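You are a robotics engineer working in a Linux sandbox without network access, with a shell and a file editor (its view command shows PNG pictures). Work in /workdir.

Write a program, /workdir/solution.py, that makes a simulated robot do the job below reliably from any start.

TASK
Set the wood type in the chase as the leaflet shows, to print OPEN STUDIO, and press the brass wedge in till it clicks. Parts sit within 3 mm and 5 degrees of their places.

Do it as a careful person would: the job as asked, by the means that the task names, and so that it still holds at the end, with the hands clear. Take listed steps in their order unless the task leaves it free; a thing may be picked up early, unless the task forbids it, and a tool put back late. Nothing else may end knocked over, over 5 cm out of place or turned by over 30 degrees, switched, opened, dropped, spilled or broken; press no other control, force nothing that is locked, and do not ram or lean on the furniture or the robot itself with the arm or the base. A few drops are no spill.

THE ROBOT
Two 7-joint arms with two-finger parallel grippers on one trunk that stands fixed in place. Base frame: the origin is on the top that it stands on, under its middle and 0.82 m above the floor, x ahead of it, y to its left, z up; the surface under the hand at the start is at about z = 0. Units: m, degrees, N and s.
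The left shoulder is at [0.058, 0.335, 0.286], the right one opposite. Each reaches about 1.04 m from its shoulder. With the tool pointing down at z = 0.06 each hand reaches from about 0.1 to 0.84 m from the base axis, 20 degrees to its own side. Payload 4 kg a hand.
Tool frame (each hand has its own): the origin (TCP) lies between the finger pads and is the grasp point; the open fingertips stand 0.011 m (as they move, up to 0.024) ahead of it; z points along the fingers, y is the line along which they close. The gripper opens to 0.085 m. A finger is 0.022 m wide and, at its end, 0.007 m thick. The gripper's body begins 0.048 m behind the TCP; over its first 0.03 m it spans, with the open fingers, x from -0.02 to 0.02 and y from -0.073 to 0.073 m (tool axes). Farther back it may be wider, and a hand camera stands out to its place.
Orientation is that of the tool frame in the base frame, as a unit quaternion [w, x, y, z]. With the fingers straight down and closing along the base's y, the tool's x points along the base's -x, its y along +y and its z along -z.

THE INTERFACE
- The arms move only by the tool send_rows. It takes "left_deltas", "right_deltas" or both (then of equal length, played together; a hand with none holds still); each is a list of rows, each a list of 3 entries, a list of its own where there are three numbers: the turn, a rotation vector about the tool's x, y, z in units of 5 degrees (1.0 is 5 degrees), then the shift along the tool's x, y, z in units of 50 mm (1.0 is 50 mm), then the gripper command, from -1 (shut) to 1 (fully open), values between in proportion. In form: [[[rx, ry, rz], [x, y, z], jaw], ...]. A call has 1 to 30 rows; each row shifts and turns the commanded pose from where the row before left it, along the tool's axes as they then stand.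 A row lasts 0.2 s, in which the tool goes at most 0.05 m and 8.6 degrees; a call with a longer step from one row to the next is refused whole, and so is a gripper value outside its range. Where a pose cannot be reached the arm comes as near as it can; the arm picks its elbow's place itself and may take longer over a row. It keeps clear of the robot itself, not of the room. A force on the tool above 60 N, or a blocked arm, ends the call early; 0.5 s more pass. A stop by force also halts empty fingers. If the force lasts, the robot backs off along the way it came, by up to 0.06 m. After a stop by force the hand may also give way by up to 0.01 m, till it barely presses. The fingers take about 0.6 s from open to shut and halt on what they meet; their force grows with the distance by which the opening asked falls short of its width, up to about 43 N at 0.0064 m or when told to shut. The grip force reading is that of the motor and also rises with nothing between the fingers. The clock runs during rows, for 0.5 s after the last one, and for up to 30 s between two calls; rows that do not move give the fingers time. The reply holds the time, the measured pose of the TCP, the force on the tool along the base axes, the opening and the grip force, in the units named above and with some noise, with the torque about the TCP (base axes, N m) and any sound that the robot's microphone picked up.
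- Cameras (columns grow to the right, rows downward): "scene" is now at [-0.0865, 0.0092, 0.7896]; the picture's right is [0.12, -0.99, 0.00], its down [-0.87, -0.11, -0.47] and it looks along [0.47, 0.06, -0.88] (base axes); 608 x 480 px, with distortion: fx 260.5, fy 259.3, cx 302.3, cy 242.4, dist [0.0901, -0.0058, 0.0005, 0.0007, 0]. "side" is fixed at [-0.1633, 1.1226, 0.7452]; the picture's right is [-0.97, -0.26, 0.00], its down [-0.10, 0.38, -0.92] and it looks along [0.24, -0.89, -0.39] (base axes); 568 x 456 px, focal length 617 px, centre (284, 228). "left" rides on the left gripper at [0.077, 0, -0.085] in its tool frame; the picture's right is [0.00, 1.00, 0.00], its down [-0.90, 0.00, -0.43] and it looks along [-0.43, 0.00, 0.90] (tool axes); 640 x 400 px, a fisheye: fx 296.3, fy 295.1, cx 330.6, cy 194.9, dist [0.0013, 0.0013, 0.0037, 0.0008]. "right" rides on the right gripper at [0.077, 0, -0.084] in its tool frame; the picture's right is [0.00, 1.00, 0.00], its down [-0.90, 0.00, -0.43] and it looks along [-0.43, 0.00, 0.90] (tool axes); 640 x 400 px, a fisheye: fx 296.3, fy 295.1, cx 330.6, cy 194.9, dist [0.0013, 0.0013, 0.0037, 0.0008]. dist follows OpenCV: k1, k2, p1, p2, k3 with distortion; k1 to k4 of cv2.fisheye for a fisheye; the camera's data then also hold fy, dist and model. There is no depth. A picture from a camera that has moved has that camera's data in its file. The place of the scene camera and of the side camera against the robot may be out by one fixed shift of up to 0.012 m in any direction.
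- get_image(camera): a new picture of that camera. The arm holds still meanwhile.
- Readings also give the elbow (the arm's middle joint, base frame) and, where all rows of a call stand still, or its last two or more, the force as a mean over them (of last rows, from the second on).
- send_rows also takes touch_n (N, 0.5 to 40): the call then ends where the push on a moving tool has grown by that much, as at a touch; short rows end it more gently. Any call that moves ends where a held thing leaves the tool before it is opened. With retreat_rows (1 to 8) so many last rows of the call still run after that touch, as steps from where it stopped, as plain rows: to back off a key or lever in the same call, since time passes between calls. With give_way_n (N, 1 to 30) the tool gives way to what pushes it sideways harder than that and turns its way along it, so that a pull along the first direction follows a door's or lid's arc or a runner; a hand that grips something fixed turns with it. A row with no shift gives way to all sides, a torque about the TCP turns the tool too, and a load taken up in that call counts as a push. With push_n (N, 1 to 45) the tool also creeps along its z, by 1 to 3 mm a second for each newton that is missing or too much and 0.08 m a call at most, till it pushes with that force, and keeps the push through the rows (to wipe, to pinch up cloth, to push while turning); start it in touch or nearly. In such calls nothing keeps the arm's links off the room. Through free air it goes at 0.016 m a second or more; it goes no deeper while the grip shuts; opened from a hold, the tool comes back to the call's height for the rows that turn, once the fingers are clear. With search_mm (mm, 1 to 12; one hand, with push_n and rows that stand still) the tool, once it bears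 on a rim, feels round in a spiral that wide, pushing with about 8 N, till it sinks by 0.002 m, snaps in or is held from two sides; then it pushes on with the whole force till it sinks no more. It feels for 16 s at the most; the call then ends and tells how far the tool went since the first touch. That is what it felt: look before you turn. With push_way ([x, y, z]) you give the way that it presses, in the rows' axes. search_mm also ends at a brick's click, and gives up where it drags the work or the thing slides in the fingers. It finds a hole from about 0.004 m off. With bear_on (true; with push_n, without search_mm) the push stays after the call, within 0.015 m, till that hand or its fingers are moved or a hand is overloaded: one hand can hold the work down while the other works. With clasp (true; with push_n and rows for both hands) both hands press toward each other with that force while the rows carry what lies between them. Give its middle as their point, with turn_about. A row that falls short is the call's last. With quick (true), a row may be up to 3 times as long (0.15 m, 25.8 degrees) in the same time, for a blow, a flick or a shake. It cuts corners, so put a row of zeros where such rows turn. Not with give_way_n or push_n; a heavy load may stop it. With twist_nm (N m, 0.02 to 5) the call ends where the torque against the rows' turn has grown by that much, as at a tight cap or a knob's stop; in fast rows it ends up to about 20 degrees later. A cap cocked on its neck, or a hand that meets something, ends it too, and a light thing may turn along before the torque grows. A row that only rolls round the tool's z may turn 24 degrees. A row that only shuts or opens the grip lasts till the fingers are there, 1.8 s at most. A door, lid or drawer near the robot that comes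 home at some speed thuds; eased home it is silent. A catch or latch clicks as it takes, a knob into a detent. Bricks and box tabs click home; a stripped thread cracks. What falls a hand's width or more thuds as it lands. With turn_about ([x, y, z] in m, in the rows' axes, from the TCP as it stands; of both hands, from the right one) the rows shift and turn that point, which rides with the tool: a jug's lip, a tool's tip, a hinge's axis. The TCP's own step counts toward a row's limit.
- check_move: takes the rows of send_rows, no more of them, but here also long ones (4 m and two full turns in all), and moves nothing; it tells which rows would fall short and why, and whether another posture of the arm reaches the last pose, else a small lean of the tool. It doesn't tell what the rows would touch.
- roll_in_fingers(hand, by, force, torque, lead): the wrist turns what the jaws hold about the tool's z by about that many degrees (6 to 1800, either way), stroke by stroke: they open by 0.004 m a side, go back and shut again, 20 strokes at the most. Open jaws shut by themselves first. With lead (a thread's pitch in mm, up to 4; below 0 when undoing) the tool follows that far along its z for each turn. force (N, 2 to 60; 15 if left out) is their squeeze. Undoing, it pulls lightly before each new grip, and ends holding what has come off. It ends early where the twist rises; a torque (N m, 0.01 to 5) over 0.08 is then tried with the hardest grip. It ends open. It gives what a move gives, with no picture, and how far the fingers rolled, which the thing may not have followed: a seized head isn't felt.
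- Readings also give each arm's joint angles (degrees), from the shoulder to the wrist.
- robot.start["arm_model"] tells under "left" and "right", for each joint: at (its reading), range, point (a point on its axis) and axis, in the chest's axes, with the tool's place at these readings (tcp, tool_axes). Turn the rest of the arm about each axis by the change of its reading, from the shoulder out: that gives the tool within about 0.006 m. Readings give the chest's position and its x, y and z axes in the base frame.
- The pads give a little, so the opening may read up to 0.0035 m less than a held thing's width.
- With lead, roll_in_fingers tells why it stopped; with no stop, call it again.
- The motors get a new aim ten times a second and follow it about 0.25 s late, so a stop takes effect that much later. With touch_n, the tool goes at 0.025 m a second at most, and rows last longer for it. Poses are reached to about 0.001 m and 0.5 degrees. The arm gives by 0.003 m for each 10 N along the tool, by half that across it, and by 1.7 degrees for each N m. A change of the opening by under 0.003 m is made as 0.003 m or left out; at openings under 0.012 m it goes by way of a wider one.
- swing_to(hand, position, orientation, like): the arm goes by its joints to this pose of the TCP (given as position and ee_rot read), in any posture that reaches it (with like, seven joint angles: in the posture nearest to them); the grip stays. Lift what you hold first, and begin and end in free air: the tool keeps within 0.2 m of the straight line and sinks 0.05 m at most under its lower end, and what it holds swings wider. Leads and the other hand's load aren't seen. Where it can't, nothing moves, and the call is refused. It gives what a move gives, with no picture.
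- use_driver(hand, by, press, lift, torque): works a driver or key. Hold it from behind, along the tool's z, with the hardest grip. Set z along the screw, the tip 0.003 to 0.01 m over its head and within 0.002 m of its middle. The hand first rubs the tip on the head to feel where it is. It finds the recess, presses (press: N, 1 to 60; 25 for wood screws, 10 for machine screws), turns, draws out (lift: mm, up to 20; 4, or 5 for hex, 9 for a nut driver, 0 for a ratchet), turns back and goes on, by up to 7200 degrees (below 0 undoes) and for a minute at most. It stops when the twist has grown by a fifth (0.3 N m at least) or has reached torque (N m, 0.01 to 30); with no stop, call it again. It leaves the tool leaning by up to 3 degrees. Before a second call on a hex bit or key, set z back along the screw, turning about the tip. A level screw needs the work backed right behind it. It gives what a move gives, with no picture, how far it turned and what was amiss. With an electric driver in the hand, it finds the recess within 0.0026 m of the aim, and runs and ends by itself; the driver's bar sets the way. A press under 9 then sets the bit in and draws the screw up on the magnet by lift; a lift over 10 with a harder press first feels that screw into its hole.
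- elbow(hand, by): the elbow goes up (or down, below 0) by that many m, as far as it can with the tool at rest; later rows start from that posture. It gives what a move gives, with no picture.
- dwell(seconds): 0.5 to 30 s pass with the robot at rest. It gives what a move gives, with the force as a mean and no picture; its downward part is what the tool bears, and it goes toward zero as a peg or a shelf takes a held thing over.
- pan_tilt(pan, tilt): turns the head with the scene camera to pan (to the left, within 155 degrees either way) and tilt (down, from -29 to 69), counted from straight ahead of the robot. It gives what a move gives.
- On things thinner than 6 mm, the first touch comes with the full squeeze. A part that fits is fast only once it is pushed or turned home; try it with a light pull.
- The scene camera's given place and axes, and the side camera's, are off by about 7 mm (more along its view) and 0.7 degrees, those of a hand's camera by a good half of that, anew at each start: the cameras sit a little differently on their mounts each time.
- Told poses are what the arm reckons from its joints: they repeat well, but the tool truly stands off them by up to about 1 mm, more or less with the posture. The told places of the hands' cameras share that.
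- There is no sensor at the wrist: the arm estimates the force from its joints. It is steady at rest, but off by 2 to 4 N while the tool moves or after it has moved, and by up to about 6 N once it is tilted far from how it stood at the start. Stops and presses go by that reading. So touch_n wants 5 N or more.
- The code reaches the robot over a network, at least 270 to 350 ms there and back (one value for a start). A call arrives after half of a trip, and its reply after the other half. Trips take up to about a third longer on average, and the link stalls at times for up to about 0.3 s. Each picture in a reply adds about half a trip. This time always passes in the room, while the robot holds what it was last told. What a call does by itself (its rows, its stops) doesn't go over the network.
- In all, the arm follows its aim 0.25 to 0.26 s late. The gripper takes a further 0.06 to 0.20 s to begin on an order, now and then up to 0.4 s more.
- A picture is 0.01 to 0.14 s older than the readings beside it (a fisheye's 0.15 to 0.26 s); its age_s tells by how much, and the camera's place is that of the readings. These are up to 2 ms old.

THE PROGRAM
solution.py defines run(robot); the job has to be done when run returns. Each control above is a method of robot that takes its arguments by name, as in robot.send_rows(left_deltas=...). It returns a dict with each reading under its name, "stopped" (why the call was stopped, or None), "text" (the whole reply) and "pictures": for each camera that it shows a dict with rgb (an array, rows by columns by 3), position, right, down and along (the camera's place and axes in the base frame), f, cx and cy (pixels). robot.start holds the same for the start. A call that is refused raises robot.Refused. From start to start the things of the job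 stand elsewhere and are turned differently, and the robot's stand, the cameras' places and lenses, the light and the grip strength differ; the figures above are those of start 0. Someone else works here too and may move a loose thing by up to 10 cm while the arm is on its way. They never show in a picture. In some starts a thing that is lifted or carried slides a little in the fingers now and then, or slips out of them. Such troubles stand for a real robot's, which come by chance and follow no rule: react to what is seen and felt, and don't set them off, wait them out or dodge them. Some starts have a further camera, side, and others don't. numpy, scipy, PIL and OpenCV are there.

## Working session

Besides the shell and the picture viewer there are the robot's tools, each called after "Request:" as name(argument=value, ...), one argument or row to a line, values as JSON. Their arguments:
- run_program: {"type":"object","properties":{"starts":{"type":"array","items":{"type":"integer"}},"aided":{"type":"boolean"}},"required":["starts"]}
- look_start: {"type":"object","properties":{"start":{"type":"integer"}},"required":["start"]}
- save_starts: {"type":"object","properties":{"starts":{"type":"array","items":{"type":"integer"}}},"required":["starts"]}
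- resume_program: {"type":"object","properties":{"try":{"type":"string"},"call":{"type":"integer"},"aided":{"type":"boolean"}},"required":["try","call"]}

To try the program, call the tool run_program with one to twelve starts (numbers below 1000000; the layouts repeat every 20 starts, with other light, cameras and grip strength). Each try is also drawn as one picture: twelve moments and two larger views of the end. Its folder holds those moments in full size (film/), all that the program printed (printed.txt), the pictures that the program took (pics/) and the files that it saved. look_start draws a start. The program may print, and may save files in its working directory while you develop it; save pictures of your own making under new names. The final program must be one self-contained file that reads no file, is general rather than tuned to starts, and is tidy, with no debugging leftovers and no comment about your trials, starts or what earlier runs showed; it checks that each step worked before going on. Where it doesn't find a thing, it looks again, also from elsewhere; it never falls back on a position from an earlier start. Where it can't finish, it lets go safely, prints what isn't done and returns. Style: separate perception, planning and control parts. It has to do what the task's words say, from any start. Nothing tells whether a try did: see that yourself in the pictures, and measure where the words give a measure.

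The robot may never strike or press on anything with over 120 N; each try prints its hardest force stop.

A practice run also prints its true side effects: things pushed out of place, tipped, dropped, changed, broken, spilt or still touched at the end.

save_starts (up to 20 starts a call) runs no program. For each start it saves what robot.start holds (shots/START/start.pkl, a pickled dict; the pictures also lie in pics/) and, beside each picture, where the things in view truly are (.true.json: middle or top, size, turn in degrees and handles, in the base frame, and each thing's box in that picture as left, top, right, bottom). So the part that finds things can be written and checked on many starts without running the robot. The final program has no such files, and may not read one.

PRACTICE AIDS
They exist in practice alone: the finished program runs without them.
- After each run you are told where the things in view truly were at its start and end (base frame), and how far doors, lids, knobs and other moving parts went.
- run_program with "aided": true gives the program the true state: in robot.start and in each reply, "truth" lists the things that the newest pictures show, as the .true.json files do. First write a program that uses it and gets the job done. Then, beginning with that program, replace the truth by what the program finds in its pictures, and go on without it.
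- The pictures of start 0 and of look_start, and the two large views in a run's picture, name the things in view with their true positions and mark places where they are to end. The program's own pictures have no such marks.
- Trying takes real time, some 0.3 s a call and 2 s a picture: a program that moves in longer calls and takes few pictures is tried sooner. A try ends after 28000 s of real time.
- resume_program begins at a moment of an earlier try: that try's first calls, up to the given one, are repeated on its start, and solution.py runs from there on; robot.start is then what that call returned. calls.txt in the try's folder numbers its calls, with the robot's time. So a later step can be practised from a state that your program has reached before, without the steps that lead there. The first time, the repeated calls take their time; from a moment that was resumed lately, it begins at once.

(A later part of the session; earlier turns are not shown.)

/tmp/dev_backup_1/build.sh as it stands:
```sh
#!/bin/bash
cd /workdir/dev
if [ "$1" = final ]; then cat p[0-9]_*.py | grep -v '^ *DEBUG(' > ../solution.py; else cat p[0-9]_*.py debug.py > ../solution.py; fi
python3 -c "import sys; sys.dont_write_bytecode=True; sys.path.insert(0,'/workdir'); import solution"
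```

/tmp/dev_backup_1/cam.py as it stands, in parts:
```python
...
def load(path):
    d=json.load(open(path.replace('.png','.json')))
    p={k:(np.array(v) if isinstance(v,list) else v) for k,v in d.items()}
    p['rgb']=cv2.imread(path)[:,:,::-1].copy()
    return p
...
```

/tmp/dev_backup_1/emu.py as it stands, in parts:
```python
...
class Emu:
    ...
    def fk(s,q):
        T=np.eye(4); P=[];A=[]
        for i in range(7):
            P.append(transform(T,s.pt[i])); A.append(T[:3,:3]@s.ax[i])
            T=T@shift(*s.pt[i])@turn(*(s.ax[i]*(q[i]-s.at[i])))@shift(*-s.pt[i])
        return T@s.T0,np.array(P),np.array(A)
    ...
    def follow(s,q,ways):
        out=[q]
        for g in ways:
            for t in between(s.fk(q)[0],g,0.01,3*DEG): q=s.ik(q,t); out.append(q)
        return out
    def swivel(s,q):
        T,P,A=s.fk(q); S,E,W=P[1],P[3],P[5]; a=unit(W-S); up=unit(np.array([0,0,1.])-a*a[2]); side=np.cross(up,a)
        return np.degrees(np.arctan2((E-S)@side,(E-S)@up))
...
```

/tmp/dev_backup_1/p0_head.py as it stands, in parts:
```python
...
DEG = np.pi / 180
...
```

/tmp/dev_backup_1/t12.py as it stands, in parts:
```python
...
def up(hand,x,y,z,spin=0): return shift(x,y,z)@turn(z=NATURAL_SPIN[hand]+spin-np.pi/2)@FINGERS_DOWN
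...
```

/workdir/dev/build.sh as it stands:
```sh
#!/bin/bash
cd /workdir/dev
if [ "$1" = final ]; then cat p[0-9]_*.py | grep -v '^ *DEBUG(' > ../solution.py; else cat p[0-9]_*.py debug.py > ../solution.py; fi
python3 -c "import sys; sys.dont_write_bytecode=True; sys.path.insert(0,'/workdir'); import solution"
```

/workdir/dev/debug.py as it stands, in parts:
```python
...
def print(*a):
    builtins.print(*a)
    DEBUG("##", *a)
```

Request:
run_program(
  starts=[5,8,13,15,18,19],
)

```text
start 5: the program ran to its end; ended at 82 s after 32 calls; force stops 0; side effects: none; picture: runs/011_start5/film.png
truly, at the start (base frame, m): type chase middle [0.28, 0.088, 0.034], turned -92.0 degrees; letter o block middle [0.287, 0.308, 0.038], turned -92.0 degrees; letter p block middle [0.363, 0.435, 0.038], turned -92.0 degrees; letter e block middle [0.213, 0.245, 0.038], turned -92.0 degrees; letter n block middle [0.289, 0.373, 0.038], turned -92.0 degrees; letter s block middle [0.219, 0.44, 0.038], turned -92.0 degrees; letter t block middle [0.357, 0.24, 0.038], turned -92.0 degrees; letter u block middle [0.361, 0.37, 0.038], turned -92.0 degrees; letter d block middle [0.217, 0.375, 0.038], turned -92.0 degrees; letter i block middle [0.285, 0.243, 0.038], turned -92.0 degrees; letter o block middle [0.215, 0.31, 0.038], turned -92.0 degrees; end spacer middle [0.344, -0.089, 0.036], turned -92.0 degrees; spacing strip middle [0.266, -0.172, 0.036], turned -92.0 degrees; locking wedge middle [0.201, -0.17, 0.037], turned -92.0 degrees; type setting leaflet middle [0.534, -0.006, 0.143], turned -91.0 degrees; type board middle [0.28, 0.088, 0.013], turned -92.0 degrees
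truly, at the end (base frame, m): type chase middle [0.28, 0.088, 0.034], turned -92.0 degrees; letter o block middle [0.287, 0.308, 0.038], turned -92.0 degrees; letter p block middle [0.363, 0.435, 0.038], turned -92.0 degrees; letter e block middle [0.213, 0.245, 0.038], turned -92.0 degrees; letter n block middle [0.289, 0.373, 0.038], turned -92.0 degrees; letter s block middle [0.219, 0.44, 0.038], turned -92.0 degrees; letter t block middle [0.357, 0.24, 0.038], turned -92.0 degrees; letter u block middle [0.361, 0.37, 0.038], turned -92.0 degrees; letter d block middle [0.217, 0.375, 0.038], turned -92.0 degrees; letter i block middle [0.285, 0.243, 0.038], turned -92.0 degrees; letter o block middle [0.215, 0.31, 0.038], turned -92.0 degrees; end spacer middle [0.344, -0.089, 0.036], turned -92.0 degrees; spacing strip middle [0.266, -0.172, 0.036], turned -92.0 degrees; locking wedge middle [0.201, -0.17, 0.037], turned -92.0 degrees; paint tube middle [0.238, 0.592, 0.011], turned 91.0 degrees; tube cap middle [0.238, 0.521, 0.021], turned 91.0 degrees
truly, parts that move: hair dryer power switch turns from 0 (shut) to 50 (open) degrees: -0 at the start, -0 to -0 on the way, -0 at the end
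DEILNOOPRSTUssw

start 8: the program ran to its end; ended at 79 s after 33 calls; force stops 0; side effects: none; picture: runs/011_start8/film.png
truly, at the start (base frame, m): type chase middle [0.255, 0.131, 0.034], turned -92.0 degrees; letter o block middle [0.264, 0.351, 0.038], turned -92.0 degrees; letter p block middle [0.34, 0.478, 0.038], turned -92.0 degrees; letter e block middle [0.189, 0.289, 0.038], turned -92.0 degrees; letter n block middle [0.266, 0.416, 0.038], turned -92.0 degrees; letter s block middle [0.197, 0.484, 0.038], turned -92.0 degrees; letter t block middle [0.333, 0.283, 0.038], turned -92.0 degrees; letter u block middle [0.338, 0.413, 0.038], turned -92.0 degrees; letter d block middle [0.194, 0.419, 0.038], turned -92.0 degrees; letter i block middle [0.261, 0.286, 0.038], turned -92.0 degrees; letter o block middle [0.192, 0.354, 0.038], turned -92.0 degrees; end spacer middle [0.319, -0.046, 0.036], turned -92.0 degrees; spacing strip middle [0.24, -0.128, 0.036], turned -92.0 degrees; locking wedge middle [0.176, -0.126, 0.037], turned -92.0 degrees; type setting leaflet middle [0.488, 0.039, 0.143], turned -94.0 degrees; filbert brush middle [0.598, 0.403, 0.144], turned 126.0 degrees
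truly, at the end (base frame, m): type chase middle [0.255, 0.131, 0.034], turned -92.0 degrees; letter o block middle [0.264, 0.351, 0.038], turned -92.0 degrees; letter p block middle [0.34, 0.478, 0.038], turned -92.0 degrees; letter e block middle [0.189, 0.289, 0.038], turned -92.0 degrees; letter n block middle [0.266, 0.416, 0.038], turned -92.0 degrees; letter s block middle [0.197, 0.484, 0.038], turned -92.0 degrees; letter t block middle [0.333, 0.283, 0.038], turned -92.0 degrees; letter u block middle [0.338, 0.413, 0.038], turned -92.0 degrees; letter d block middle [0.194, 0.419, 0.038], turned -92.0 degrees; letter i block middle [0.261, 0.286, 0.038], turned -92.0 degrees; letter o block middle [0.192, 0.354, 0.038], turned -92.0 degrees; end spacer middle [0.319, -0.046, 0.036], turned -92.0 degrees; spacing strip middle [0.24, -0.128, 0.036], turned -92.0 degrees; locking wedge middle [0.176, -0.126, 0.037], turned -92.0 degrees; tube cap middle [0.188, 0.571, 0.021], turned 91.0 degrees; tube cap middle [0.236, 0.571, 0.021], turned 91.0 degrees
truly, parts that move: medium bottle pump slides from 0 (shut) to 14 (open) mm: -0 at the start, -0 to -0 on the way, -0 at the end
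DEILNOOPRSTUssw

start 13: the program ran to its end; ended at 73 s after 31 calls; force stops 0; side effects: none; picture: runs/011_start13/film.png
truly, at the start (base frame, m): type chase middle [0.306, 0.026, 0.034], turned -90.0 degrees; letter o block middle [0.304, 0.246, 0.038], turned -90.0 degrees; letter p block middle [0.375, 0.377, 0.038], turned -90.0 degrees; letter e block middle [0.233, 0.181, 0.038], turned -90.0 degrees; letter n block middle [0.304, 0.311, 0.038], turned -90.0 degrees; letter s block middle [0.231, 0.376, 0.038], turned -90.0 degrees; letter t block middle [0.377, 0.182, 0.038], turned -90.0 degrees; letter u block middle [0.376, 0.312, 0.038], turned -90.0 degrees; letter d block middle [0.232, 0.311, 0.038], turned -90.0 degrees; letter i block middle [0.305, 0.181, 0.038], turned -90.0 degrees; letter o block middle [0.232, 0.246, 0.038], turned -90.0 degrees; end spacer middle [0.377, -0.148, 0.036], turned -90.0 degrees; spacing strip middle [0.302, -0.234, 0.036], turned -90.0 degrees; locking wedge middle [0.237, -0.234, 0.037], turned -90.0 degrees; type setting leaflet middle [0.541, -0.061, 0.143], turned -87.0 degrees; filbert brush middle [0.648, 0.303, 0.144], turned 126.0 degrees
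truly, at the end (base frame, m): type chase middle [0.306, 0.026, 0.034], turned -90.0 degrees; letter o block middle [0.304, 0.246, 0.038], turned -90.0 degrees; letter p block middle [0.375, 0.377, 0.038], turned -90.0 degrees; letter e block middle [0.233, 0.181, 0.038], turned -90.0 degrees; letter n block middle [0.304, 0.311, 0.038], turned -90.0 degrees; letter s block middle [0.231, 0.376, 0.038], turned -90.0 degrees; letter t block middle [0.377, 0.182, 0.038], turned -90.0 degrees; letter u block middle [0.376, 0.312, 0.038], turned -90.0 degrees; letter d block middle [0.232, 0.311, 0.038], turned -90.0 degrees; letter i block middle [0.305, 0.181, 0.038], turned -90.0 degrees; letter o block middle [0.232, 0.246, 0.038], turned -90.0 degrees; end spacer middle [0.377, -0.148, 0.036], turned -90.0 degrees; spacing strip middle [0.302, -0.234, 0.036], turned -90.0 degrees; locking wedge middle [0.237, -0.234, 0.037], turned -90.0 degrees; paint tube middle [0.238, 0.542, 0.011], turned 91.0 degrees; paint tube middle [0.286, 0.542, 0.011], turned 91.0 degrees
DEILNOOPRSTUssw

start 15: the program ran to its end; ended at 82 s after 33 calls; force stops 0; side effects: none; picture: runs/011_start15/film.png
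truly, at the start (base frame, m): type chase middle [0.271, 0.0, 0.034], turned -90.0 degrees; letter o block middle [0.271, 0.22, 0.038], turned -90.0 degrees; letter p block middle [0.343, 0.35, 0.038], turned -90.0 degrees; letter e block middle [0.199, 0.155, 0.038], turned -90.0 degrees; letter n block middle [0.271, 0.285, 0.038], turned -90.0 degrees; letter s block middle [0.199, 0.35, 0.038], turned -90.0 degrees; letter t block middle [0.343, 0.155, 0.038], turned -90.0 degrees; letter u block middle [0.343, 0.285, 0.038], turned -90.0 degrees; letter d block middle [0.199, 0.285, 0.038], turned -90.0 degrees; letter i block middle [0.271, 0.155, 0.038], turned -90.0 degrees; letter o block middle [0.199, 0.22, 0.038], turned -90.0 degrees; end spacer middle [0.341, -0.175, 0.036], turned -90.0 degrees; spacing strip middle [0.266, -0.26, 0.036], turned -90.0 degrees; locking wedge middle [0.201, -0.26, 0.037], turned -90.0 degrees; type setting leaflet middle [0.485, -0.089, 0.143], turned -94.0 degrees; filbert brush middle [0.598, 0.253, 0.144], turned 126.0 degrees
truly, at the end (base frame, m): type chase middle [0.271, 0.0, 0.034], turned -90.0 degrees; letter o block middle [0.271, 0.22, 0.038], turned -90.0 degrees; letter p block middle [0.343, 0.35, 0.038], turned -90.0 degrees; letter e block middle [0.199, 0.155, 0.038], turned -90.0 degrees; letter n block middle [0.271, 0.285, 0.038], turned -90.0 degrees; letter s block middle [0.199, 0.35, 0.038], turned -90.0 degrees; letter t block middle [0.343, 0.155, 0.038], turned -90.0 degrees; letter u block middle [0.343, 0.285, 0.038], turned -90.0 degrees; letter d block middle [0.199, 0.285, 0.038], turned -90.0 degrees; letter i block middle [0.271, 0.155, 0.038], turned -90.0 degrees; letter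 o block middle [0.199, 0.22, 0.038], turned -90.0 degrees; end spacer middle [0.341, -0.175, 0.036], turned -90.0 degrees; spacing strip middle [0.266, -0.26, 0.036], turned -90.0 degrees; locking wedge middle [0.201, -0.26, 0.037], turned -90.0 degrees; paint tube middle [0.188, 0.492, 0.011], turned 91.0 degrees; paint tube middle [0.236, 0.492, 0.011], turned 91.0 degrees
truly, parts that move: hair dryer power switch turns from 0 (shut) to 50 (open) degrees: -0 at the start, -0 to -0 on the way, -0 at the end
DEILNOOPRSTUssw

start 18: the program ran to its end; ended at 76 s after 32 calls; force stops 0; side effects: none; picture: runs/011_start18/film.png
truly, at the start (base frame, m): type chase middle [0.293, 0.005, 0.034], turned -89.0 degrees; letter o block middle [0.289, 0.225, 0.038], turned -89.0 degrees; letter p block middle [0.358, 0.357, 0.038], turned -89.0 degrees; letter e block middle [0.218, 0.159, 0.038], turned -89.0 degrees; letter n block middle [0.288, 0.29, 0.038], turned -89.0 degrees; letter s block middle [0.214, 0.354, 0.038], turned -89.0 degrees; letter t block middle [0.362, 0.162, 0.038], turned -89.0 degrees; letter u block middle [0.36, 0.292, 0.038], turned -89.0 degrees; letter d block middle [0.216, 0.289, 0.038], turned -89.0 degrees; letter i block middle [0.29, 0.16, 0.038], turned -89.0 degrees; letter o block middle [0.217, 0.224, 0.038], turned -89.0 degrees; end spacer middle [0.367, -0.168, 0.036], turned -89.0 degrees; spacing strip middle [0.294, -0.255, 0.036], turned -89.0 degrees; locking wedge middle [0.229, -0.256, 0.037], turned -89.0 degrees; type setting leaflet middle [0.522, -0.149, 0.143], turned -88.0 degrees; filbert brush middle [0.648, 0.253, 0.144], turned 126.0 degrees
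truly, at the end (base frame, m): type chase middle [0.293, 0.005, 0.034], turned -89.0 degrees; letter o block middle [0.289, 0.225, 0.038], turned -89.0 degrees; letter p block middle [0.358, 0.357, 0.038], turned -89.0 degrees; letter e block middle [0.218, 0.159, 0.038], turned -89.0 degrees; letter n block middle [0.288, 0.29, 0.038], turned -89.0 degrees; letter s block middle [0.214, 0.354, 0.038], turned -89.0 degrees; letter t block middle [0.362, 0.162, 0.038], turned -89.0 degrees; letter u block middle [0.36, 0.292, 0.038], turned -89.0 degrees; letter d block middle [0.216, 0.289, 0.038], turned -89.0 degrees; letter i block middle [0.29, 0.16, 0.038], turned -89.0 degrees; letter o block middle [0.217, 0.224, 0.038], turned -89.0 degrees; end spacer middle [0.367, -0.168, 0.036], turned -89.0 degrees; spacing strip middle [0.294, -0.255, 0.036], turned -89.0 degrees; locking wedge middle [0.229, -0.256, 0.037], turned -89.0 degrees; paint tube middle [0.238, 0.492, 0.011], turned 91.0 degrees; paint tube middle [0.286, 0.492, 0.011], turned 91.0 degrees
DEILNOOPRSTUssw

start 19: the program ran to its end; ended at 86 s after 33 calls; force stops 0; side effects: none; picture: runs/011_start19/film.png
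truly, at the start (base frame, m): type chase middle [0.268, 0.043, 0.034], turned -90.0 degrees; letter o block middle [0.268, 0.263, 0.038], turned -90.0 degrees; letter p block middle [0.339, 0.393, 0.038], turned -90.0 degrees; letter e block middle [0.196, 0.198, 0.038], turned -90.0 degrees; letter n block middle [0.267, 0.328, 0.038], turned -90.0 degrees; letter s block middle [0.195, 0.393, 0.038], turned -90.0 degrees; letter t block middle [0.34, 0.198, 0.038], turned -90.0 degrees; letter u block middle [0.339, 0.328, 0.038], turned -90.0 degrees; letter d block middle [0.195, 0.328, 0.038], turned -90.0 degrees; letter i block middle [0.268, 0.198, 0.038], turned -90.0 degrees; letter o block middle [0.196, 0.263, 0.038], turned -90.0 degrees; end spacer middle [0.338, -0.132, 0.036], turned -90.0 degrees; spacing strip middle [0.263, -0.217, 0.036], turned -90.0 degrees; locking wedge middle [0.198, -0.217, 0.037], turned -90.0 degrees; filbert brush middle [0.598, 0.303, 0.144], turned 126.0 degrees; medium bottle pump middle [0.61, 0.435, 0.163], slid to -0.0 (shut 0.0, open 0.014)
truly, at the end (base frame, m): type chase middle [0.268, 0.043, 0.034], turned -90.0 degrees; letter o block middle [0.268, 0.263, 0.038], turned -90.0 degrees; letter p block middle [0.339, 0.393, 0.038], turned -90.0 degrees; letter e block middle [0.196, 0.198, 0.038], turned -90.0 degrees; letter n block middle [0.267, 0.328, 0.038], turned -90.0 degrees; letter s block middle [0.195, 0.393, 0.038], turned -90.0 degrees; letter t block middle [0.34, 0.198, 0.038], turned -90.0 degrees; letter u block middle [0.339, 0.328, 0.038], turned -90.0 degrees; letter d block middle [0.195, 0.328, 0.038], turned -90.0 degrees; letter i block middle [0.268, 0.198, 0.038], turned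 -90.0 degrees; letter o block middle [0.196, 0.263, 0.038], turned -90.0 degrees; end spacer middle [0.338, -0.132, 0.036], turned -90.0 degrees; spacing strip middle [0.263, -0.217, 0.036], turned -90.0 degrees; locking wedge middle [0.198, -0.217, 0.037], turned -90.0 degrees; paint tube middle [0.188, 0.542, 0.011], turned 91.0 degrees; paint tube middle [0.236, 0.542, 0.011], turned 91.0 degrees
truly, parts that move: medium bottle pump slides from 0 (shut) to 14 (open) mm: -0 at the start, -0 to -0 on the way, -0 at the end; hair dryer power switch turns from 0 (shut) to 50 (open) degrees: -0 at the start, -0 to -0 on the way, -0 at the end
DEILNOOPRSTUssw
```

```bash
cd /workdir; grep -l leant runs/011*/debug.txt; grep -h 'refused\|elbow' runs/011*/debug.txt | cut -c1-200; grep -h '^move .* l ' runs/011_start8/debug.txt | sed 's/ e\[.*J\[/ J[/' ; grep -h ^mount runs/011*/debug.txt | cut -c1-110; dev/build.sh
```

```text
move 36.6 l [301.7, 60.4, 169.1] e[1.7, 0.4, -0.9] F[0.1, 0.3, -1.2] w85.1 elbow 0.112   J[-2, 50, -88, 112, 53, 74, -14] E[0.38, 0.35, 0.56]
move 41.7 l [288.0, 36.6, 129.0] e[1.7, 0.2, -1.0] F[2.5, -0.1, -1.2] w85.1 elbow 0.073   J[4, 56, -85, 114, 60, 73, -82] E[0.41, 0.32, 0.53]
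move 38.4 l [266.1, 28.6, 169.9] e[0.2, 0.4, -0.1] F[-0.2, 0.4, -0.9] w85.1 elbow 0.120   J[-75, -46, -92, 112, -48, 73, 89] E[-0.03, 0.04, 0.57]
move 43.3 l [246.5, 13.7, 129.9] e[0.6, 0.3, -0.1] F[-1.1, -0.6, -0.9] w85.1 elbow 0.049   J[-75, -45, -102, 115, -50, 65, 25] E[-0.03, 0.04, 0.58]
move 50.8 l [298.0, 13.6, 130.4] e[0.2, 0.2, 0.4] F[-1.7, -0.8, -2.7] w85.1 elbow 0.117   J[-81, -55, -94, 110, -57, 76, 156] E[-0.01, -0.01, 0.52]
move 62.9 l [198.5, 619.8, 200.5] e[-1.5, -0.2, 0.5] F[-1.3, 0.2, -0.6] w85.1 elbow 0.117   J[-120, 49, -97, 116, 49, 78, 96] E[-0.11, 0.59, 0.57]
move 37.0 l [290.1, 25.5, 170.1] e[3.8, 2.0, 0.1] F[1.9, 1.4, 0.2] w85.2 elbow 0.108   J[-78, -51, -89, 109, -52, 79, 94] E[-0.02, 0.01, 0.54]
move 47.1 l [326.6, 15.9, 130.1] e[2.6, 1.0, 0.1] F[0.9, 0.9, 0.9] w85.2 elbow 0.061   J[-86, -55, -95, 107, -57, 76, 157] E[0.02, -0.02, 0.52]
move 59.0 l [201.3, 620.4, 200.2] e[1.3, 0.4, 0.2] F[0.6, 1.2, 0.3] w85.2 elbow 0.109   J[-120, 47, -96, 116, 48, 76, 98] E[-0.1, 0.59, 0.58]
move 43.8 l [275.0, 70.7, 172.8] e[-0.6, -0.5, 2.8] F[-0.7, 0.6, 0.5] w85.1 elbow 0.116   J[-77, -49, -84, 116, -50, 77, 101] E[-0.02, 0.02, 0.56]
move 49.0 l [240.7, 43.7, 132.6] e[-0.3, -0.1, 2.6] F[-0.7, -0.2, 0.4] w85.1 elbow 0.043   J[-73, -44, -97, 120, -51, 65, 31] E[-0.04, 0.05, 0.58]
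move 56.3 l [293.2, 43.9, 132.0] e[0.2, 0.1, 2.0] F[-1.2, -0.8, 0.7] w85.1 elbow 0.116   J[-81, -54, -91, 114, -57, 75, 161] E[-0.0, -0.01, 0.53]
move 67.9 l [200.2, 620.2, 201.1] e[0.2, 0.2, 1.1] F[1.3, 1.1, 1.0] w85.1 elbow 0.112   J[-120, 47, -96, 116, 48, 77, 97] E[-0.1, 0.59, 0.58]
move 42.5 l [282.0, 105.8, 168.6] e[-1.6, 0.2, -1.4] F[1.0, 0.3, 0.2] w85.1 elbow 0.111   J[-79, -48, -83, 120, -49, 75, 107] E[-0.01, 0.02, 0.57]
move 52.4 l [309.2, 93.6, 128.6] e[-0.5, 0.0, -1.4] F[0.9, 0.0, -0.7] w85.1 elbow 0.054   J[-87, -52, -91, 119, -56, 72, 170] E[0.03, -0.0, 0.54]
move 64.9 l [200.1, 619.6, 200.0] e[0.1, -0.4, 0.0] F[1.1, -0.2, 1.0] w85.1 elbow 0.121   J[-120, 49, -98, 116, 50, 78, 95] E[-0.11, 0.59, 0.57]
move 39.5 l [262.6, 155.6, 169.6] e[1.3, 1.2, -0.4] F[1.2, 0.4, 1.4] w85.3 elbow 0.122   J[-79, -47, -75, 128, -47, 74, 116] E[-0.01, 0.03, 0.57]
move 49.1 l [282.0, 140.1, 130.4] e[0.7, 0.5, 0.4] F[0.9, 0.2, 1.1] w85.3 elbow 0.070   J[-85, -46, -89, 127, -52, 66, 175] E[0.02, 0.02, 0.57]
move 54.3 l [264.1, 372.4, 250.2] e[-0.1, 0.4, 0.2] F[0.7, 0.0, 1.4] w85.3 elbow 0.058   J[-116, -41, -54, 125, -32, 83, 164] E[0.17, 0.07, 0.6]
move 62.1 l [199.9, 619.8, 199.3] e[-0.1, -0.2, -0.7] F[-0.8, 0.0, 0.3] w85.3 elbow 0.109   J[-120, 48, -96, 116, 49, 77, 97] E[-0.11, 0.59, 0.57]
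move 15.4 l [199.8, 620.5, 199.5] J[-8, 18, 71, 119, -21, 57, -89] E[0.19, 0.36, 0.68]
move 28.2 l [200.5, 620.1, 199.6] J[-91, 12, -31, 117, 8, 53, 145] E[0.05, 0.42, 0.7]
move 32.0 l [199.8, 619.9, 199.3] J[-121, 47, -96, 116, 48, 76, 98] E[-0.1, 0.58, 0.58]
move 36.8 l [261.6, 155.5, 169.5] J[-88, -14, -116, 128, -17, 48, 73] E[0.04, 0.23, 0.69]
move 39.5 l [262.6, 155.6, 169.6] J[-79, -47, -75, 128, -47, 74, 116] E[-0.01, 0.03, 0.57]
move 43.0 l [230.6, 140.6, 130.4] J[-79, -65, -68, 133, -57, 87, 66] E[-0.02, -0.04, 0.46]
move 47.7 l [282.0, 140.1, 130.6] J[-87, -37, -99, 127, -45, 56, 166] E[0.03, 0.07, 0.62]
move 49.1 l [282.0, 140.1, 130.4] J[-85, -46, -89, 127, -52, 66, 175] E[0.02, 0.02, 0.57]
move 52.4 l [264.1, 372.6, 250.3] J[-98, -26, -56, 125, -22, 72, 142] E[0.08, 0.14, 0.66]
move 54.3 l [264.1, 372.4, 250.2] J[-116, -41, -54, 125, -32, 83, 164] E[0.17, 0.07, 0.6]
move 59.9 l [199.7, 620.0, 199.0] J[-115, 22, -65, 116, 23, 57, 128] E[-0.01, 0.46, 0.68]
move 62.1 l [199.9, 619.8, 199.3] J[-120, 48, -96, 116, 49, 77, 97] E[-0.11, 0.59, 0.57]
mount left [4.4, -1.0, 5.9, -0.5, 0.3, 0.0] [304.7 25.8 26.0] yaw -89.74 tilt 0.0 s0.97
mount right [-2.1, 3.6, -1.3, 0.0, -0.1, 0.1] [306.1 26.1 26.0] yaw -89.88 tilt 0.0 s0.94
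mount left [0.8, -2.5, -4.5, -0.4, 0.1, 0.0] [270.7 0.4 26.0] yaw -89.93 tilt 0.0 s0.96
mount right [-0.0, -0.8, 4.2, -0.3, 0.1, 0.1] [271.3 -0.1 26.0] yaw -90.24 tilt 0.0 s0.97
mount left [-0.1, -0.6, 2.5, -0.3, 0.4, 0.2] [295.7 3.9 26.0] yaw -89.24 tilt 0.0 s0.97
mount right [-1.3, -2.6, 2.7, -0.0, 0.0, 0.0] [293.0 5.2 26.0] yaw -89.18 tilt 0.0 s0.95
mount left [-3.3, 5.0, -5.8, -0.4, -0.1, -0.0] [267.7 42.3 26.0] yaw -89.99 tilt 0.0 s0.96
mount right [-1.3, 5.9, -1.7, -0.2, -0.2, -0.2] [267.8 42.6 26.0] yaw -89.97 tilt 0.0 s0.97
mount left [2.0, 2.7, -4.2, -0.5, 0.0, 0.1] [280.5 87.5 26.0] yaw -91.59 tilt 0.0 s0.93
mount right [1.2, -1.7, -0.3, 0.2, 0.1, 0.0] [279.8 88.3 26.0] yaw -91.68 tilt 0.0 s0.97
mount left [-0.2, 1.0, 3.4, -0.5, -0.1, -0.0] [255.5 132.2 26.0] yaw -91.97 tilt 0.0 s0.95
mount right [-2.9, -0.4, -0.4, -0.3, -0.2, -0.0] [255.3 131.2 26.0] yaw -92.43 tilt 0.0 s0.95
```

Request:
run_program(
  starts=[0,8],
)

```text
start 0: the program ran to its end; ended at 533 s after 330 calls; force stops 0; side effects: none; picture: runs/012_start0/film.png
truly, at the start (base frame, m): type chase middle [0.29, -0.013, 0.034], turned -92.0 degrees; letter o block middle [0.298, 0.207, 0.038], turned -92.0 degrees; letter p block middle [0.375, 0.334, 0.038], turned -92.0 degrees; letter e block middle [0.223, 0.145, 0.038], turned -92.0 degrees; letter n block middle [0.3, 0.272, 0.038], turned -92.0 degrees; letter s block middle [0.231, 0.34, 0.038], turned -92.0 degrees; letter t block middle [0.367, 0.139, 0.038], turned -92.0 degrees; letter u block middle [0.372, 0.269, 0.038], turned -92.0 degrees; letter d block middle [0.228, 0.275, 0.038], turned -92.0 degrees; letter i block middle [0.295, 0.142, 0.038], turned -92.0 degrees; letter o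 block middle [0.226, 0.21, 0.038], turned -92.0 degrees; end spacer middle [0.353, -0.19, 0.036], turned -92.0 degrees; spacing strip middle [0.275, -0.272, 0.036], turned -92.0 degrees; locking wedge middle [0.21, -0.27, 0.037], turned -92.0 degrees; type setting leaflet middle [0.52, -0.134, 0.143], turned -91.0 degrees; filbert brush middle [0.648, 0.253, 0.144], turned 126.0 degrees
truly, at the end (base frame, m): type chase middle [0.289, -0.013, 0.034], turned -92.0 degrees; letter o block middle [0.326, -0.082, 0.042], turned -92.0 degrees; letter p block middle [0.327, -0.052, 0.042], turned -92.0 degrees; letter e block middle [0.328, -0.022, 0.042], turned -92.0 degrees; letter n block middle [0.329, 0.008, 0.042], turned -92.0 degrees; letter s block middle [0.27, -0.08, 0.042], turned -92.0 degrees; letter t block middle [0.271, -0.05, 0.042], turned -92.0 degrees; letter u block middle [0.272, -0.02, 0.042], turned -92.0 degrees; letter d block middle [0.273, 0.01, 0.042], turned -92.0 degrees; letter i block middle [0.274, 0.033, 0.042], turned -92.0 degrees; letter o block middle [0.275, 0.056, 0.042], turned -92.0 degrees; end spacer middle [0.331, 0.046, 0.04], turned -92.0 degrees; spacing strip middle [0.3, -0.013, 0.04], turned -92.0 degrees; locking wedge middle [0.241, -0.011, 0.042], turned -92.0 degrees; paint tube middle [0.238, 0.492, 0.011], turned 91.0 degrees; paint tube middle [0.286, 0.492, 0.011], turned 91.0 degrees
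_grip_width: 0.0598
left_finger_force: 42.7
left_joint angles: [20.3, 58.1, -73.1, 116.7, 67.7, 63.5, -124.3]
left_elbow: [0.395, 0.2168, 0.5131]
right_position: [0.2995, -0.56, 0.2506]
right_ee_rot: [0.001, 0.706, 0.708, 0.002]
right_wrist_force: [0.2, -1.3, -1.7]
right_mean force: [0.21, -1.25, -1.77]
right_moment: [0.11, -0.06, 0.01]
right_grip_width: 0.0853
right_finger_force: 0.0
right_joint angles: [-36.3, 6.9, 8.9, 110.3, -1.4, 62.8, 136.0]
right_elbow: [0.0981, -0.365, 0.7031]
left joints allow a turn about the tool's z of: [310.0, -170.0]
chest position: [0.0, -0.0001, 0.2858]
chest axes: [[1.0, 0.0, 0.0001], [0.0, 1.0, 0.0], [-0.0001, 0.0, 1.0]]
head pan, tilt: [7.1, 61.8]
clock: 517.6
left_position: [0.2356, -0.0108, 0.0641]
left_ee_rot: [0.001, 1.0, -0.023, 0.017]
left_wrist_force: [-0.6, 6.7, 22.2]
left_mean force: [-0.47, 6.56, 20.63]
left_moment: [-0.04, -0.22, -0.07]
left_grip_width: 0.0598
left_finger_force: 42.0
left_joint angles: [20.6, 57.9, -72.7, 116.8, 68.0, 63.3, -124.7]
left_elbow: [0.394, 0.2151, 0.514]
right_position: [0.2995, -0.56, 0.2507]
right_ee_rot: [0.001, 0.706, 0.708, 0.002]
right_wrist_force: [0.2, -1.2, -1.7]
right_mean force: [0.17, -1.3, -1.78]
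right_moment: [0.09, -0.05, 0.01]
right_grip_width: 0.0853
right_finger_force: 0.0
right_joint angles: [-36.3, 6.9, 8.9, 110.3, -1.4, 62.8, 136.0]
right_elbow: [0.0981, -0.365, 0.7031]
left joints allow a turn about the tool's z of: [310.0, -170.0]
chest position: [0.0, -0.0001, 0.2858]
chest axes: [[1.0, 0.0, 0.0002], [0.0, 1.0, 0.0], [-0.0002, 0.0, 1.0]]
head pan, tilt: [7.1, 61.8]
heard: snap
clock: 520.0
left_position: [0.2358, -0.0107, 0.0614]
left_ee_rot: [0.0, 1.0, -0.022, 0.017]
left_wrist_force: [0.0, 9.9, 37.2]
left_mean force: [-0.18, 9.53, 34.8]
left_moment: [-0.02, 0.14, -0.03]
left_grip_width: 0.0598
left_finger_force: 42.7
left_joint angles: [20.9, 58.1, -72.1, 116.8, 68.1, 63.1, -124.8]
left_elbow: [0.394, 0.213, 0.514]
right_position: [0.2994, -0.56, 0.2507]
right_ee_rot: [0.001, 0.706, 0.708, 0.002]
right_wrist_force: [0.0, -1.1, -2.0]
right_mean force: [-0.02, -1.09, -1.97]
right_moment: [0.09, -0.09, 0.01]
right_grip_width: 0.0853
right_finger_force: 0.0
right_joint angles: [-36.3, 6.9, 8.9, 110.3, -1.4, 62.8, 136.0]
right_elbow: [0.0981, -0.365, 0.7031]
left joints allow a turn about the tool's z of: [310.0, -170.0]
chest position: [-0.0001, -0.0001, 0.2858]
chest axes: [[1.0, 0.0, 0.0003], [0.0, 1.0, 0.0], [-0.0003, 0.0, 1.0]]
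head pan, tilt: [7.1, 61.8]

start 8: the program ran to its end; ended at 359 s after 208 calls; force stops 0; side effects: forme ss is still touched; picture: runs/012_start8/film.png
truly, at the start (base frame, m): type chase middle [0.255, 0.131, 0.034], turned -92.0 degrees; letter o block middle [0.264, 0.351, 0.038], turned -92.0 degrees; letter p block middle [0.34, 0.478, 0.038], turned -92.0 degrees; letter e block middle [0.189, 0.289, 0.038], turned -92.0 degrees; letter n block middle [0.266, 0.416, 0.038], turned -92.0 degrees; letter s block middle [0.197, 0.484, 0.038], turned -92.0 degrees; letter t block middle [0.333, 0.283, 0.038], turned -92.0 degrees; letter u block middle [0.338, 0.413, 0.038], turned -92.0 degrees; letter d block middle [0.194, 0.419, 0.038], turned -92.0 degrees; letter i block middle [0.261, 0.286, 0.038], turned -92.0 degrees; letter o block middle [0.192, 0.354, 0.038], turned -92.0 degrees; end spacer middle [0.319, -0.046, 0.036], turned -92.0 degrees; spacing strip middle [0.24, -0.128, 0.036], turned -92.0 degrees; locking wedge middle [0.176, -0.126, 0.037], turned -92.0 degrees; type setting leaflet middle [0.488, 0.039, 0.143], turned -94.0 degrees; filbert brush middle [0.598, 0.403, 0.144], turned 126.0 degrees
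truly, at the end (base frame, m): type chase middle [0.255, 0.131, 0.034], turned -92.0 degrees; letter o block middle [0.291, 0.062, 0.042], turned -92.0 degrees; letter p block middle [0.292, 0.092, 0.042], turned -92.0 degrees; letter e block middle [0.294, 0.122, 0.042], turned -92.0 degrees; letter n block middle [0.295, 0.152, 0.042], turned -92.0 degrees; letter s block middle [0.25, -0.012, 0.087], turned -93.0 degrees; letter t block middle [0.333, 0.283, 0.038], turned -92.0 degrees; letter u block middle [0.338, 0.413, 0.038], turned -92.0 degrees; letter d block middle [0.194, 0.419, 0.038], turned -92.0 degrees; letter i block middle [0.261, 0.286, 0.038], turned -92.0 degrees; letter o block middle [0.192, 0.354, 0.038], turned -92.0 degrees; end spacer middle [0.296, 0.19, 0.04], turned -92.0 degrees; spacing strip middle [0.266, 0.131, 0.04], turned -92.0 degrees; locking wedge middle [0.176, -0.126, 0.037], turned -92.0 degrees; type board middle [0.255, 0.131, 0.013], turned -92.0 degrees; frame parts board middle [0.284, 0.1, -0.09], turned 0.0 degrees
truly, parts that move: medium bottle pump slides from 0 (shut) to 14 (open) mm: -0 at the start, -0 to -0 on the way, -0 at the end
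moving O to a place within better reach
O is set
P is set
E is set
moving N to a place within better reach
N is set
spacer is set
strip is set
moving S to a place within better reach
another try: S doesn't sit in the fingers as it should
not done: holding
```

```bash
cd /workdir; grep -v '^hit\|^check .* every row' runs/012_start0/debug.txt | grep '^move\|^held\|^## [a-zA-Z]* is\|^## mov\|^## ano\|heard\|^chase' | tail -22 | cut -c1-230 | sed 's/ J\[.*//'; echo; grep -c leant runs/012*/debug.txt; grep -v '^hit\|^check .* every row' runs/012_start8/debug.txt | tail -14 | cut -c1-200; ls runs/012_start8/pics | tail -4; ls runs/012_start0/pics | tail -4
```

```text
## O is set
move 488.9 r [299.5, -560.0, 250.6] e[-0.5, -0.0, 0.6] F[-0.7, -0.3, -2.1] w85.3   
move 495.8 l [205.9, -268.2, 106.4] e[0.3, -0.1, 1.4] F[0.5, 2.2, -0.9] w74.5   
move 498.1 l [205.8, -268.2, 106.3] e[0.2, -0.1, 1.3] F[0.0, 1.4, 0.7] w74.5 elbow 0.076  
move 500.0 l [205.8, -269.1, 85.8] e[0.7, 0.1, 1.0] F[1.3, 1.3, 0.1] w74.5   
move 502.0 l [205.1, -269.5, 60.0] e[-0.0, -0.3, 1.2] F[-0.2, 1.2, -1.4] w74.5 {'touch_n': 7}  
move 503.7 l [205.2, -269.4, 60.3] e[0.1, -0.2, 1.5] F[-0.6, 1.6, -1.4] w59.8   
move 505.3 l [205.4, -268.9, 106.4] e[0.3, 0.3, 1.4] F[0.8, 2.3, -3.3] w59.8   
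move 507.9 l [237.6, -9.7, 105.9] e[0.2, 0.8, 0.9] F[0.0, 0.6, -3.7] w59.8   
held wedge [0.2, 0.4, -1.7, -1.4, -0.1, 0.1] s0.82
chase [288.6 -12.9 26.2] yaw -92.43 tilt 0.0 s0.99
move 509.4 l [235.6, -10.1, 97.4] e[0.4, 0.4, 0.5] F[0.6, 1.6, -3.4] w59.8   
move 511.2 l [236.2, -10.4, 80.3] e[1.0, 0.1, 0.4] F[1.2, 1.5, -4.0] w59.8 {'touch_n': 7}  
move 512.8 l [236.1, -10.7, 65.9] e[0.9, -0.2, 1.4] F[0.9, 1.5, -0.9] w59.8 {'touch_n': 7}  
move 515.2 l [235.8, -10.9, 65.3] e[0.6, -0.4, 0.8] F[0.3, 4.4, 9.7] w59.8 {'push_n': 12}  
move 517.6 l [235.6, -10.8, 64.1] e[-0.2, 0.1, -1.2] F[-0.6, 6.7, 22.2] w59.8 {'push_n': 25}  {'heard': 'snap'}
heard: snap
move 520.0 l [235.8, -10.7, 61.4] e[0.2, 0.1, -2.7] F[0.0, 9.9, 37.2] w59.8 {'push_n': 40}  
move 522.1 l [235.8, -10.5, 61.5] e[0.0, 0.2, 0.1] F[1.4, 1.8, 0.3] w68.3   
move 524.0 l [236.0, -10.7, 67.6] e[0.2, 0.0, -15.8] F[0.5, 1.9, -0.7] w68.0   
move 527.4 l [288.7, -12.4, 150.1] e[0.1, 0.5, 0.1] F[0.2, 1.3, -0.3] w84.7   
move 533.2 l [201.6, 621.6, 198.7] e[1.6, 1.6, -1.3] F[0.8, 0.4, -0.7] w84.7   

runs/012_start0/debug.txt:0
runs/012_start8/debug.txt:0
inspect strip [-1.6 10.6 0.8] yaw -0.32 tilt 0.1
## strip is set
move 343.1 r [300.3, -561.0, 250.0] e[0.3, -1.0, -0.0] F[1.8, -0.1, 0.0] w85.3    J[-22, 7, 25, 110, -4, 63, 138] E[0.11, -0.36, 0.7]
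## moving S to a place within better reach
move 345.4 l [195.9, 487.2, 105.5] e[-0.5, 0.1, 0.5] F[0.9, 0.4, 1.7] w64.0    J[-107, 74, -107, 137, 58, 84, 58] E[-0.07, 0.71, 0.41]
move 347.2 l [196.4, 486.8, 79.8] e[-0.1, -0.7, -0.5] F[1.0, -0.3, 2.0] w54.0    J[-105, 77, -102, 138, 63, 83, 58] E[-0.06, 0.72, 0.39]
move 349.2 l [196.4, 487.5, 54.2] e[-0.1, 0.0, -0.1] F[0.5, -0.2, 1.4] w54.0 {'touch_n': 7}   J[-105, 80, -98, 140, 69, 82, 57] E[-0.06, 0.73, 0.37]
move 351.1 l [196.3, 488.3, 54.3] e[-0.2, 0.8, -0.0] F[1.0, -0.6, 1.6] w40.0    J[-105, 80, -98, 140, 69, 82, 57] E[-0.06, 0.73, 0.37]
move 352.7 l [196.1, 488.0, 105.0] e[-0.4, 0.5, -0.0] F[1.2, -0.5, 0.7] w40.0    J[-106, 74, -106, 137, 59, 84, 60] E[-0.07, 0.71, 0.41]
move 356.7 l [250.3, -8.1, 103.4] e[1.2, 1.0, -1.6] F[1.0, -0.7, 0.9] w40.0    J[9, 50, -76, 121, 64, 51, -26] E[0.38, 0.29, 0.56]
move 358.1 l [249.6, -8.0, 103.8] e[0.5, 1.1, -1.2] F[1.0, -0.9, 0.9] w40.0 elbow 0.043   J[8, 57, -83, 121, 69, 60, -31] E[0.41, 0.29, 0.52]
held S [0.9, -0.6, -1.3, 0.2, 1.0, -0.0] s0.44
## another try: S doesn't sit in the fingers as it should
## not done: holding
235_left.json
235_left.png
243_left.json
243_left.png
362_left.json
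362_left.png
373_left.json
373_left.png
```

View /workdir/runs/012_start0/film.png

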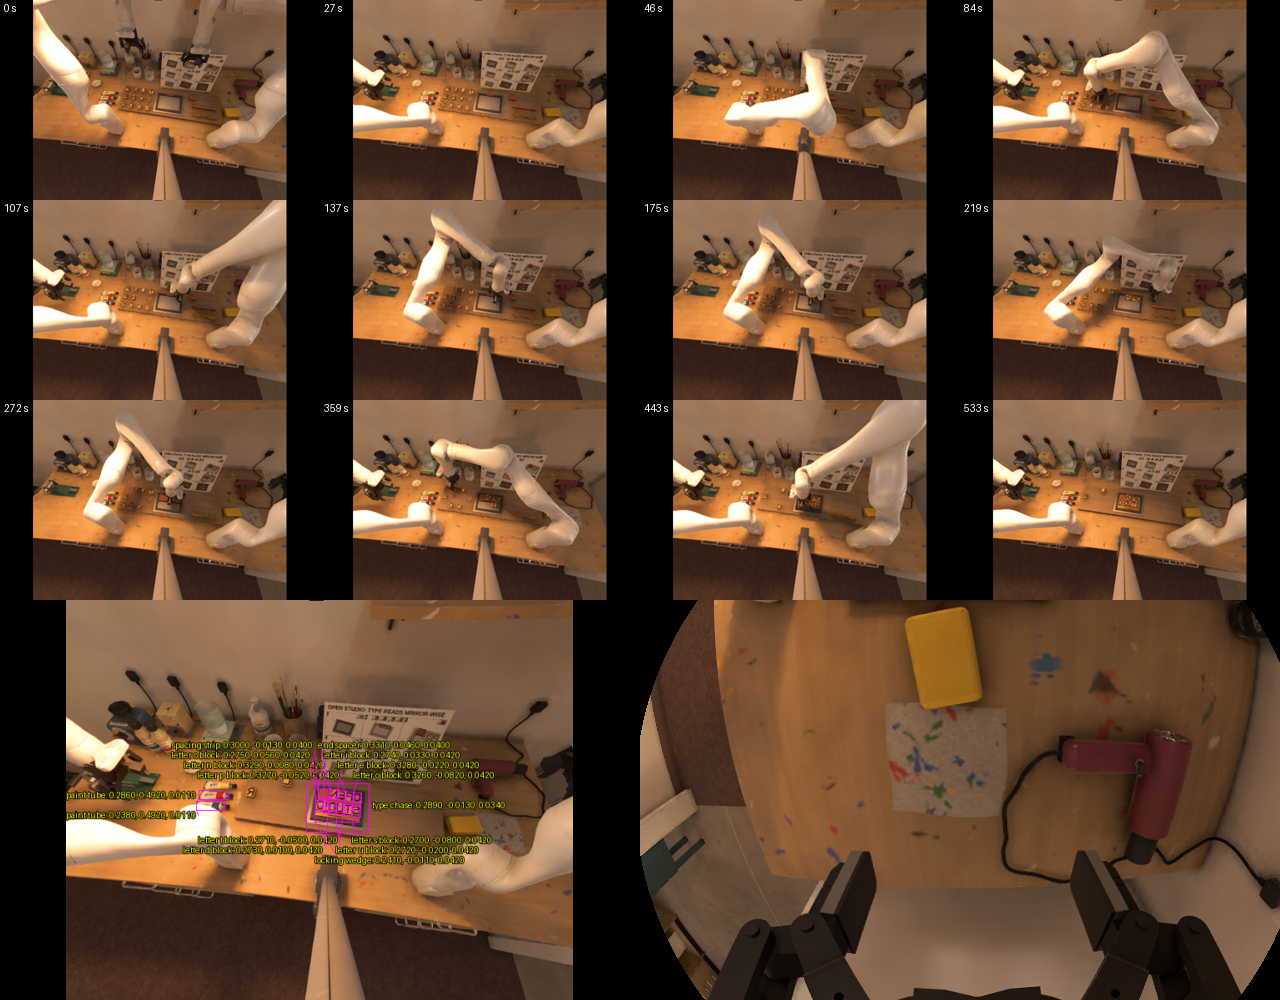

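```bash
cd /workdir; python3 - <<'E'
import cv2,numpy as np
a=cv2.imread('runs/012_start0/pics/373_left.png'); b=cv2.imread('runs/012_start8/pics/243_left.png')
f=lambda im:cv2.resize((255*(im[40:360,150:510]/255)**.75).astype('uint8'),None,fx=1.7,fy=1.7,interpolation=cv2.INTER_CUBIC)
cv2.imwrite('pics/v.png',np.hstack([f(a),f(b)]))
E
cd dev; cat > t13.py <<'E'
from t12 import *
st=pickle.load(open('/workdir/shots/8/start.pkl','rb')); e=Emu(st,'left')
q=np.array([-121, 47, -96, 116, 48, 76, 98])*DEG
qs=e.follow(q,[up('left',.2616,.1555,.1695)])
for q in qs[::8]+[qs[-1]]: print(np.round(q/DEG),e.fk(q)[1][3],round(e.swivel(q)))
E
python3 t13.py; grep '^move .* l ' ../runs/012_start0/debug.txt | sed 's/ e\[.*w[0-9]*\.[0-9]//; s/{.*}//; s/^move //' | awk 'NR%5==0 || /elbow/' | head -40
```

```text
[-121.   47.  -96.  116.   48.   76.   98.] [-0.11  0.58  0.58] 60
[-120.   41. -101.  126.   43.   70.   88.] [-0.09  0.56  0.61] 54
[-116.   34. -107.  134.   37.   62.   78.] [-0.05  0.53  0.64] 46
[-109.   25. -112.  138.   28.   55.   68.] [-0.01  0.49  0.67] 33
[ -98.   13. -113.  138.   16.   48.   63.] [0.03 0.42 0.7 ] 15
[ -89.   -2. -111.  134.   -3.   45.   70.] [0.05 0.31 0.71] -4
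[ -90.  -13. -118.  128.  -16.   47.   73.] [0.04 0.23 0.69] -15
34.6 l [305.9, 11.6, 171.8] elbow 0.095   J[-81, -51, -91, 105, -53, 79, 93] E[-0.0, 0.0, 0.54]
45.7 l [315.0, -5.9, 132.0] elbow 0.105   J[-84, -55, -97, 105, -57, 76, 152] E[0.01, -0.01, 0.52]
55.5 l [200.1, 619.9, 200.0]    J[-115, 21, -64, 116, 23, 57, 129] E[-0.01, 0.46, 0.68]
57.8 l [200.5, 620.4, 200.3] elbow 0.111   J[-120, 50, -98, 116, 50, 79, 95] E[-0.11, 0.6, 0.56]
117.8 l [374.7, 334.1, 105.7] elbow 0.079   J[-52, 56, -86, 126, 63, 68, 24] E[0.27, 0.61, 0.53]
121.6 l [373.7, 334.8, 53.8]    J[-48, 60, -78, 129, 72, 63, 19] E[0.29, 0.6, 0.5]
132.4 l [309.8, -47.4, 61.6]    J[18, 60, -67, 103, 62, 63, -16] E[0.4, 0.23, 0.5]
139.0 l [321.2, -51.0, 95.9]    J[26, 51, -64, 108, 70, 65, -29] E[0.36, 0.2, 0.56]
140.6 l [321.4, -51.1, 95.9] elbow 0.062   J[22, 62, -78, 108, 79, 79, -34] E[0.41, 0.2, 0.49]
147.8 l [338.6, -52.6, 95.8]    J[20, 62, -78, 106, 79, 79, -31] E[0.41, 0.21, 0.49]
158.5 l [222.5, 144.5, 105.1]    J[-5, 58, -96, 137, 64, 71, -37] E[0.41, 0.37, 0.51]
167.0 l [310.8, -21.6, 59.6]    J[12, 69, -81, 107, 73, 76, -23] E[0.45, 0.26, 0.44]
174.9 l [322.0, -21.2, 61.2]    J[19, 64, -76, 115, 84, 76, -38] E[0.42, 0.22, 0.48]
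186.7 l [300.1, 272.4, 54.3]    J[-36, 70, -92, 140, 76, 76, -11] E[0.37, 0.57, 0.44]
196.9 l [312.1, 14.9, 60.0]    J[4, 68, -82, 116, 75, 69, -24] E[0.45, 0.31, 0.45]
204.2 l [323.4, 8.2, 95.2]    J[14, 58, -78, 118, 78, 75, -36] E[0.4, 0.25, 0.51]
214.8 l [351.6, -189.9, 104.7]    J[33, 71, -77, 67, 68, 86, -6] E[0.4, 0.12, 0.43]
224.0 l [313.3, 50.7, 105.2]    J[1, 62, -86, 115, 66, 76, -20] E[0.43, 0.33, 0.49]
231.3 l [313.3, 47.8, 58.0]    J[3, 67, -81, 117, 72, 72, -22] E[0.44, 0.32, 0.46]
239.1 l [325.0, 46.9, 60.5]    J[11, 60, -75, 125, 84, 71, -40] E[0.42, 0.27, 0.5]
251.0 l [274.7, -271.5, 56.1]    J[48, 76, -74, 57, 70, 84, -10] E[0.34, 0.03, 0.39]
260.1 l [282.7, -10.4, 74.6]    J[13, 65, -81, 111, 69, 73, -27] E[0.43, 0.25, 0.47]
267.9 l [306.2, -14.5, 80.4]    J[20, 59, -75, 116, 79, 74, -38] E[0.4, 0.22, 0.51]
277.5 l [322.6, -15.5, 80.4]    J[19, 60, -75, 115, 80, 74, -37] E[0.41, 0.22, 0.5]
495.8 l [205.9, -268.2, 106.4]    J[62, 56, -32, 63, 28, 68, -91] E[0.23, 0.03, 0.53]
498.1 l [205.8, -268.2, 106.3] elbow 0.076   J[52, 68, -69, 62, 61, 83, -106] E[0.31, 0.03, 0.45]
505.3 l [205.4, -268.9, 106.4]    J[52, 68, -68, 62, 60, 83, -106] E[0.3, 0.03, 0.45]
515.2 l [235.8, -10.9, 65.3]    J[20, 58, -73, 117, 68, 64, -124] E[0.4, 0.22, 0.51]
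527.4 l [288.7, -12.4, 150.1]    J[12, 66, -95, 105, 66, 88, -28] E[0.44, 0.27, 0.46]
```

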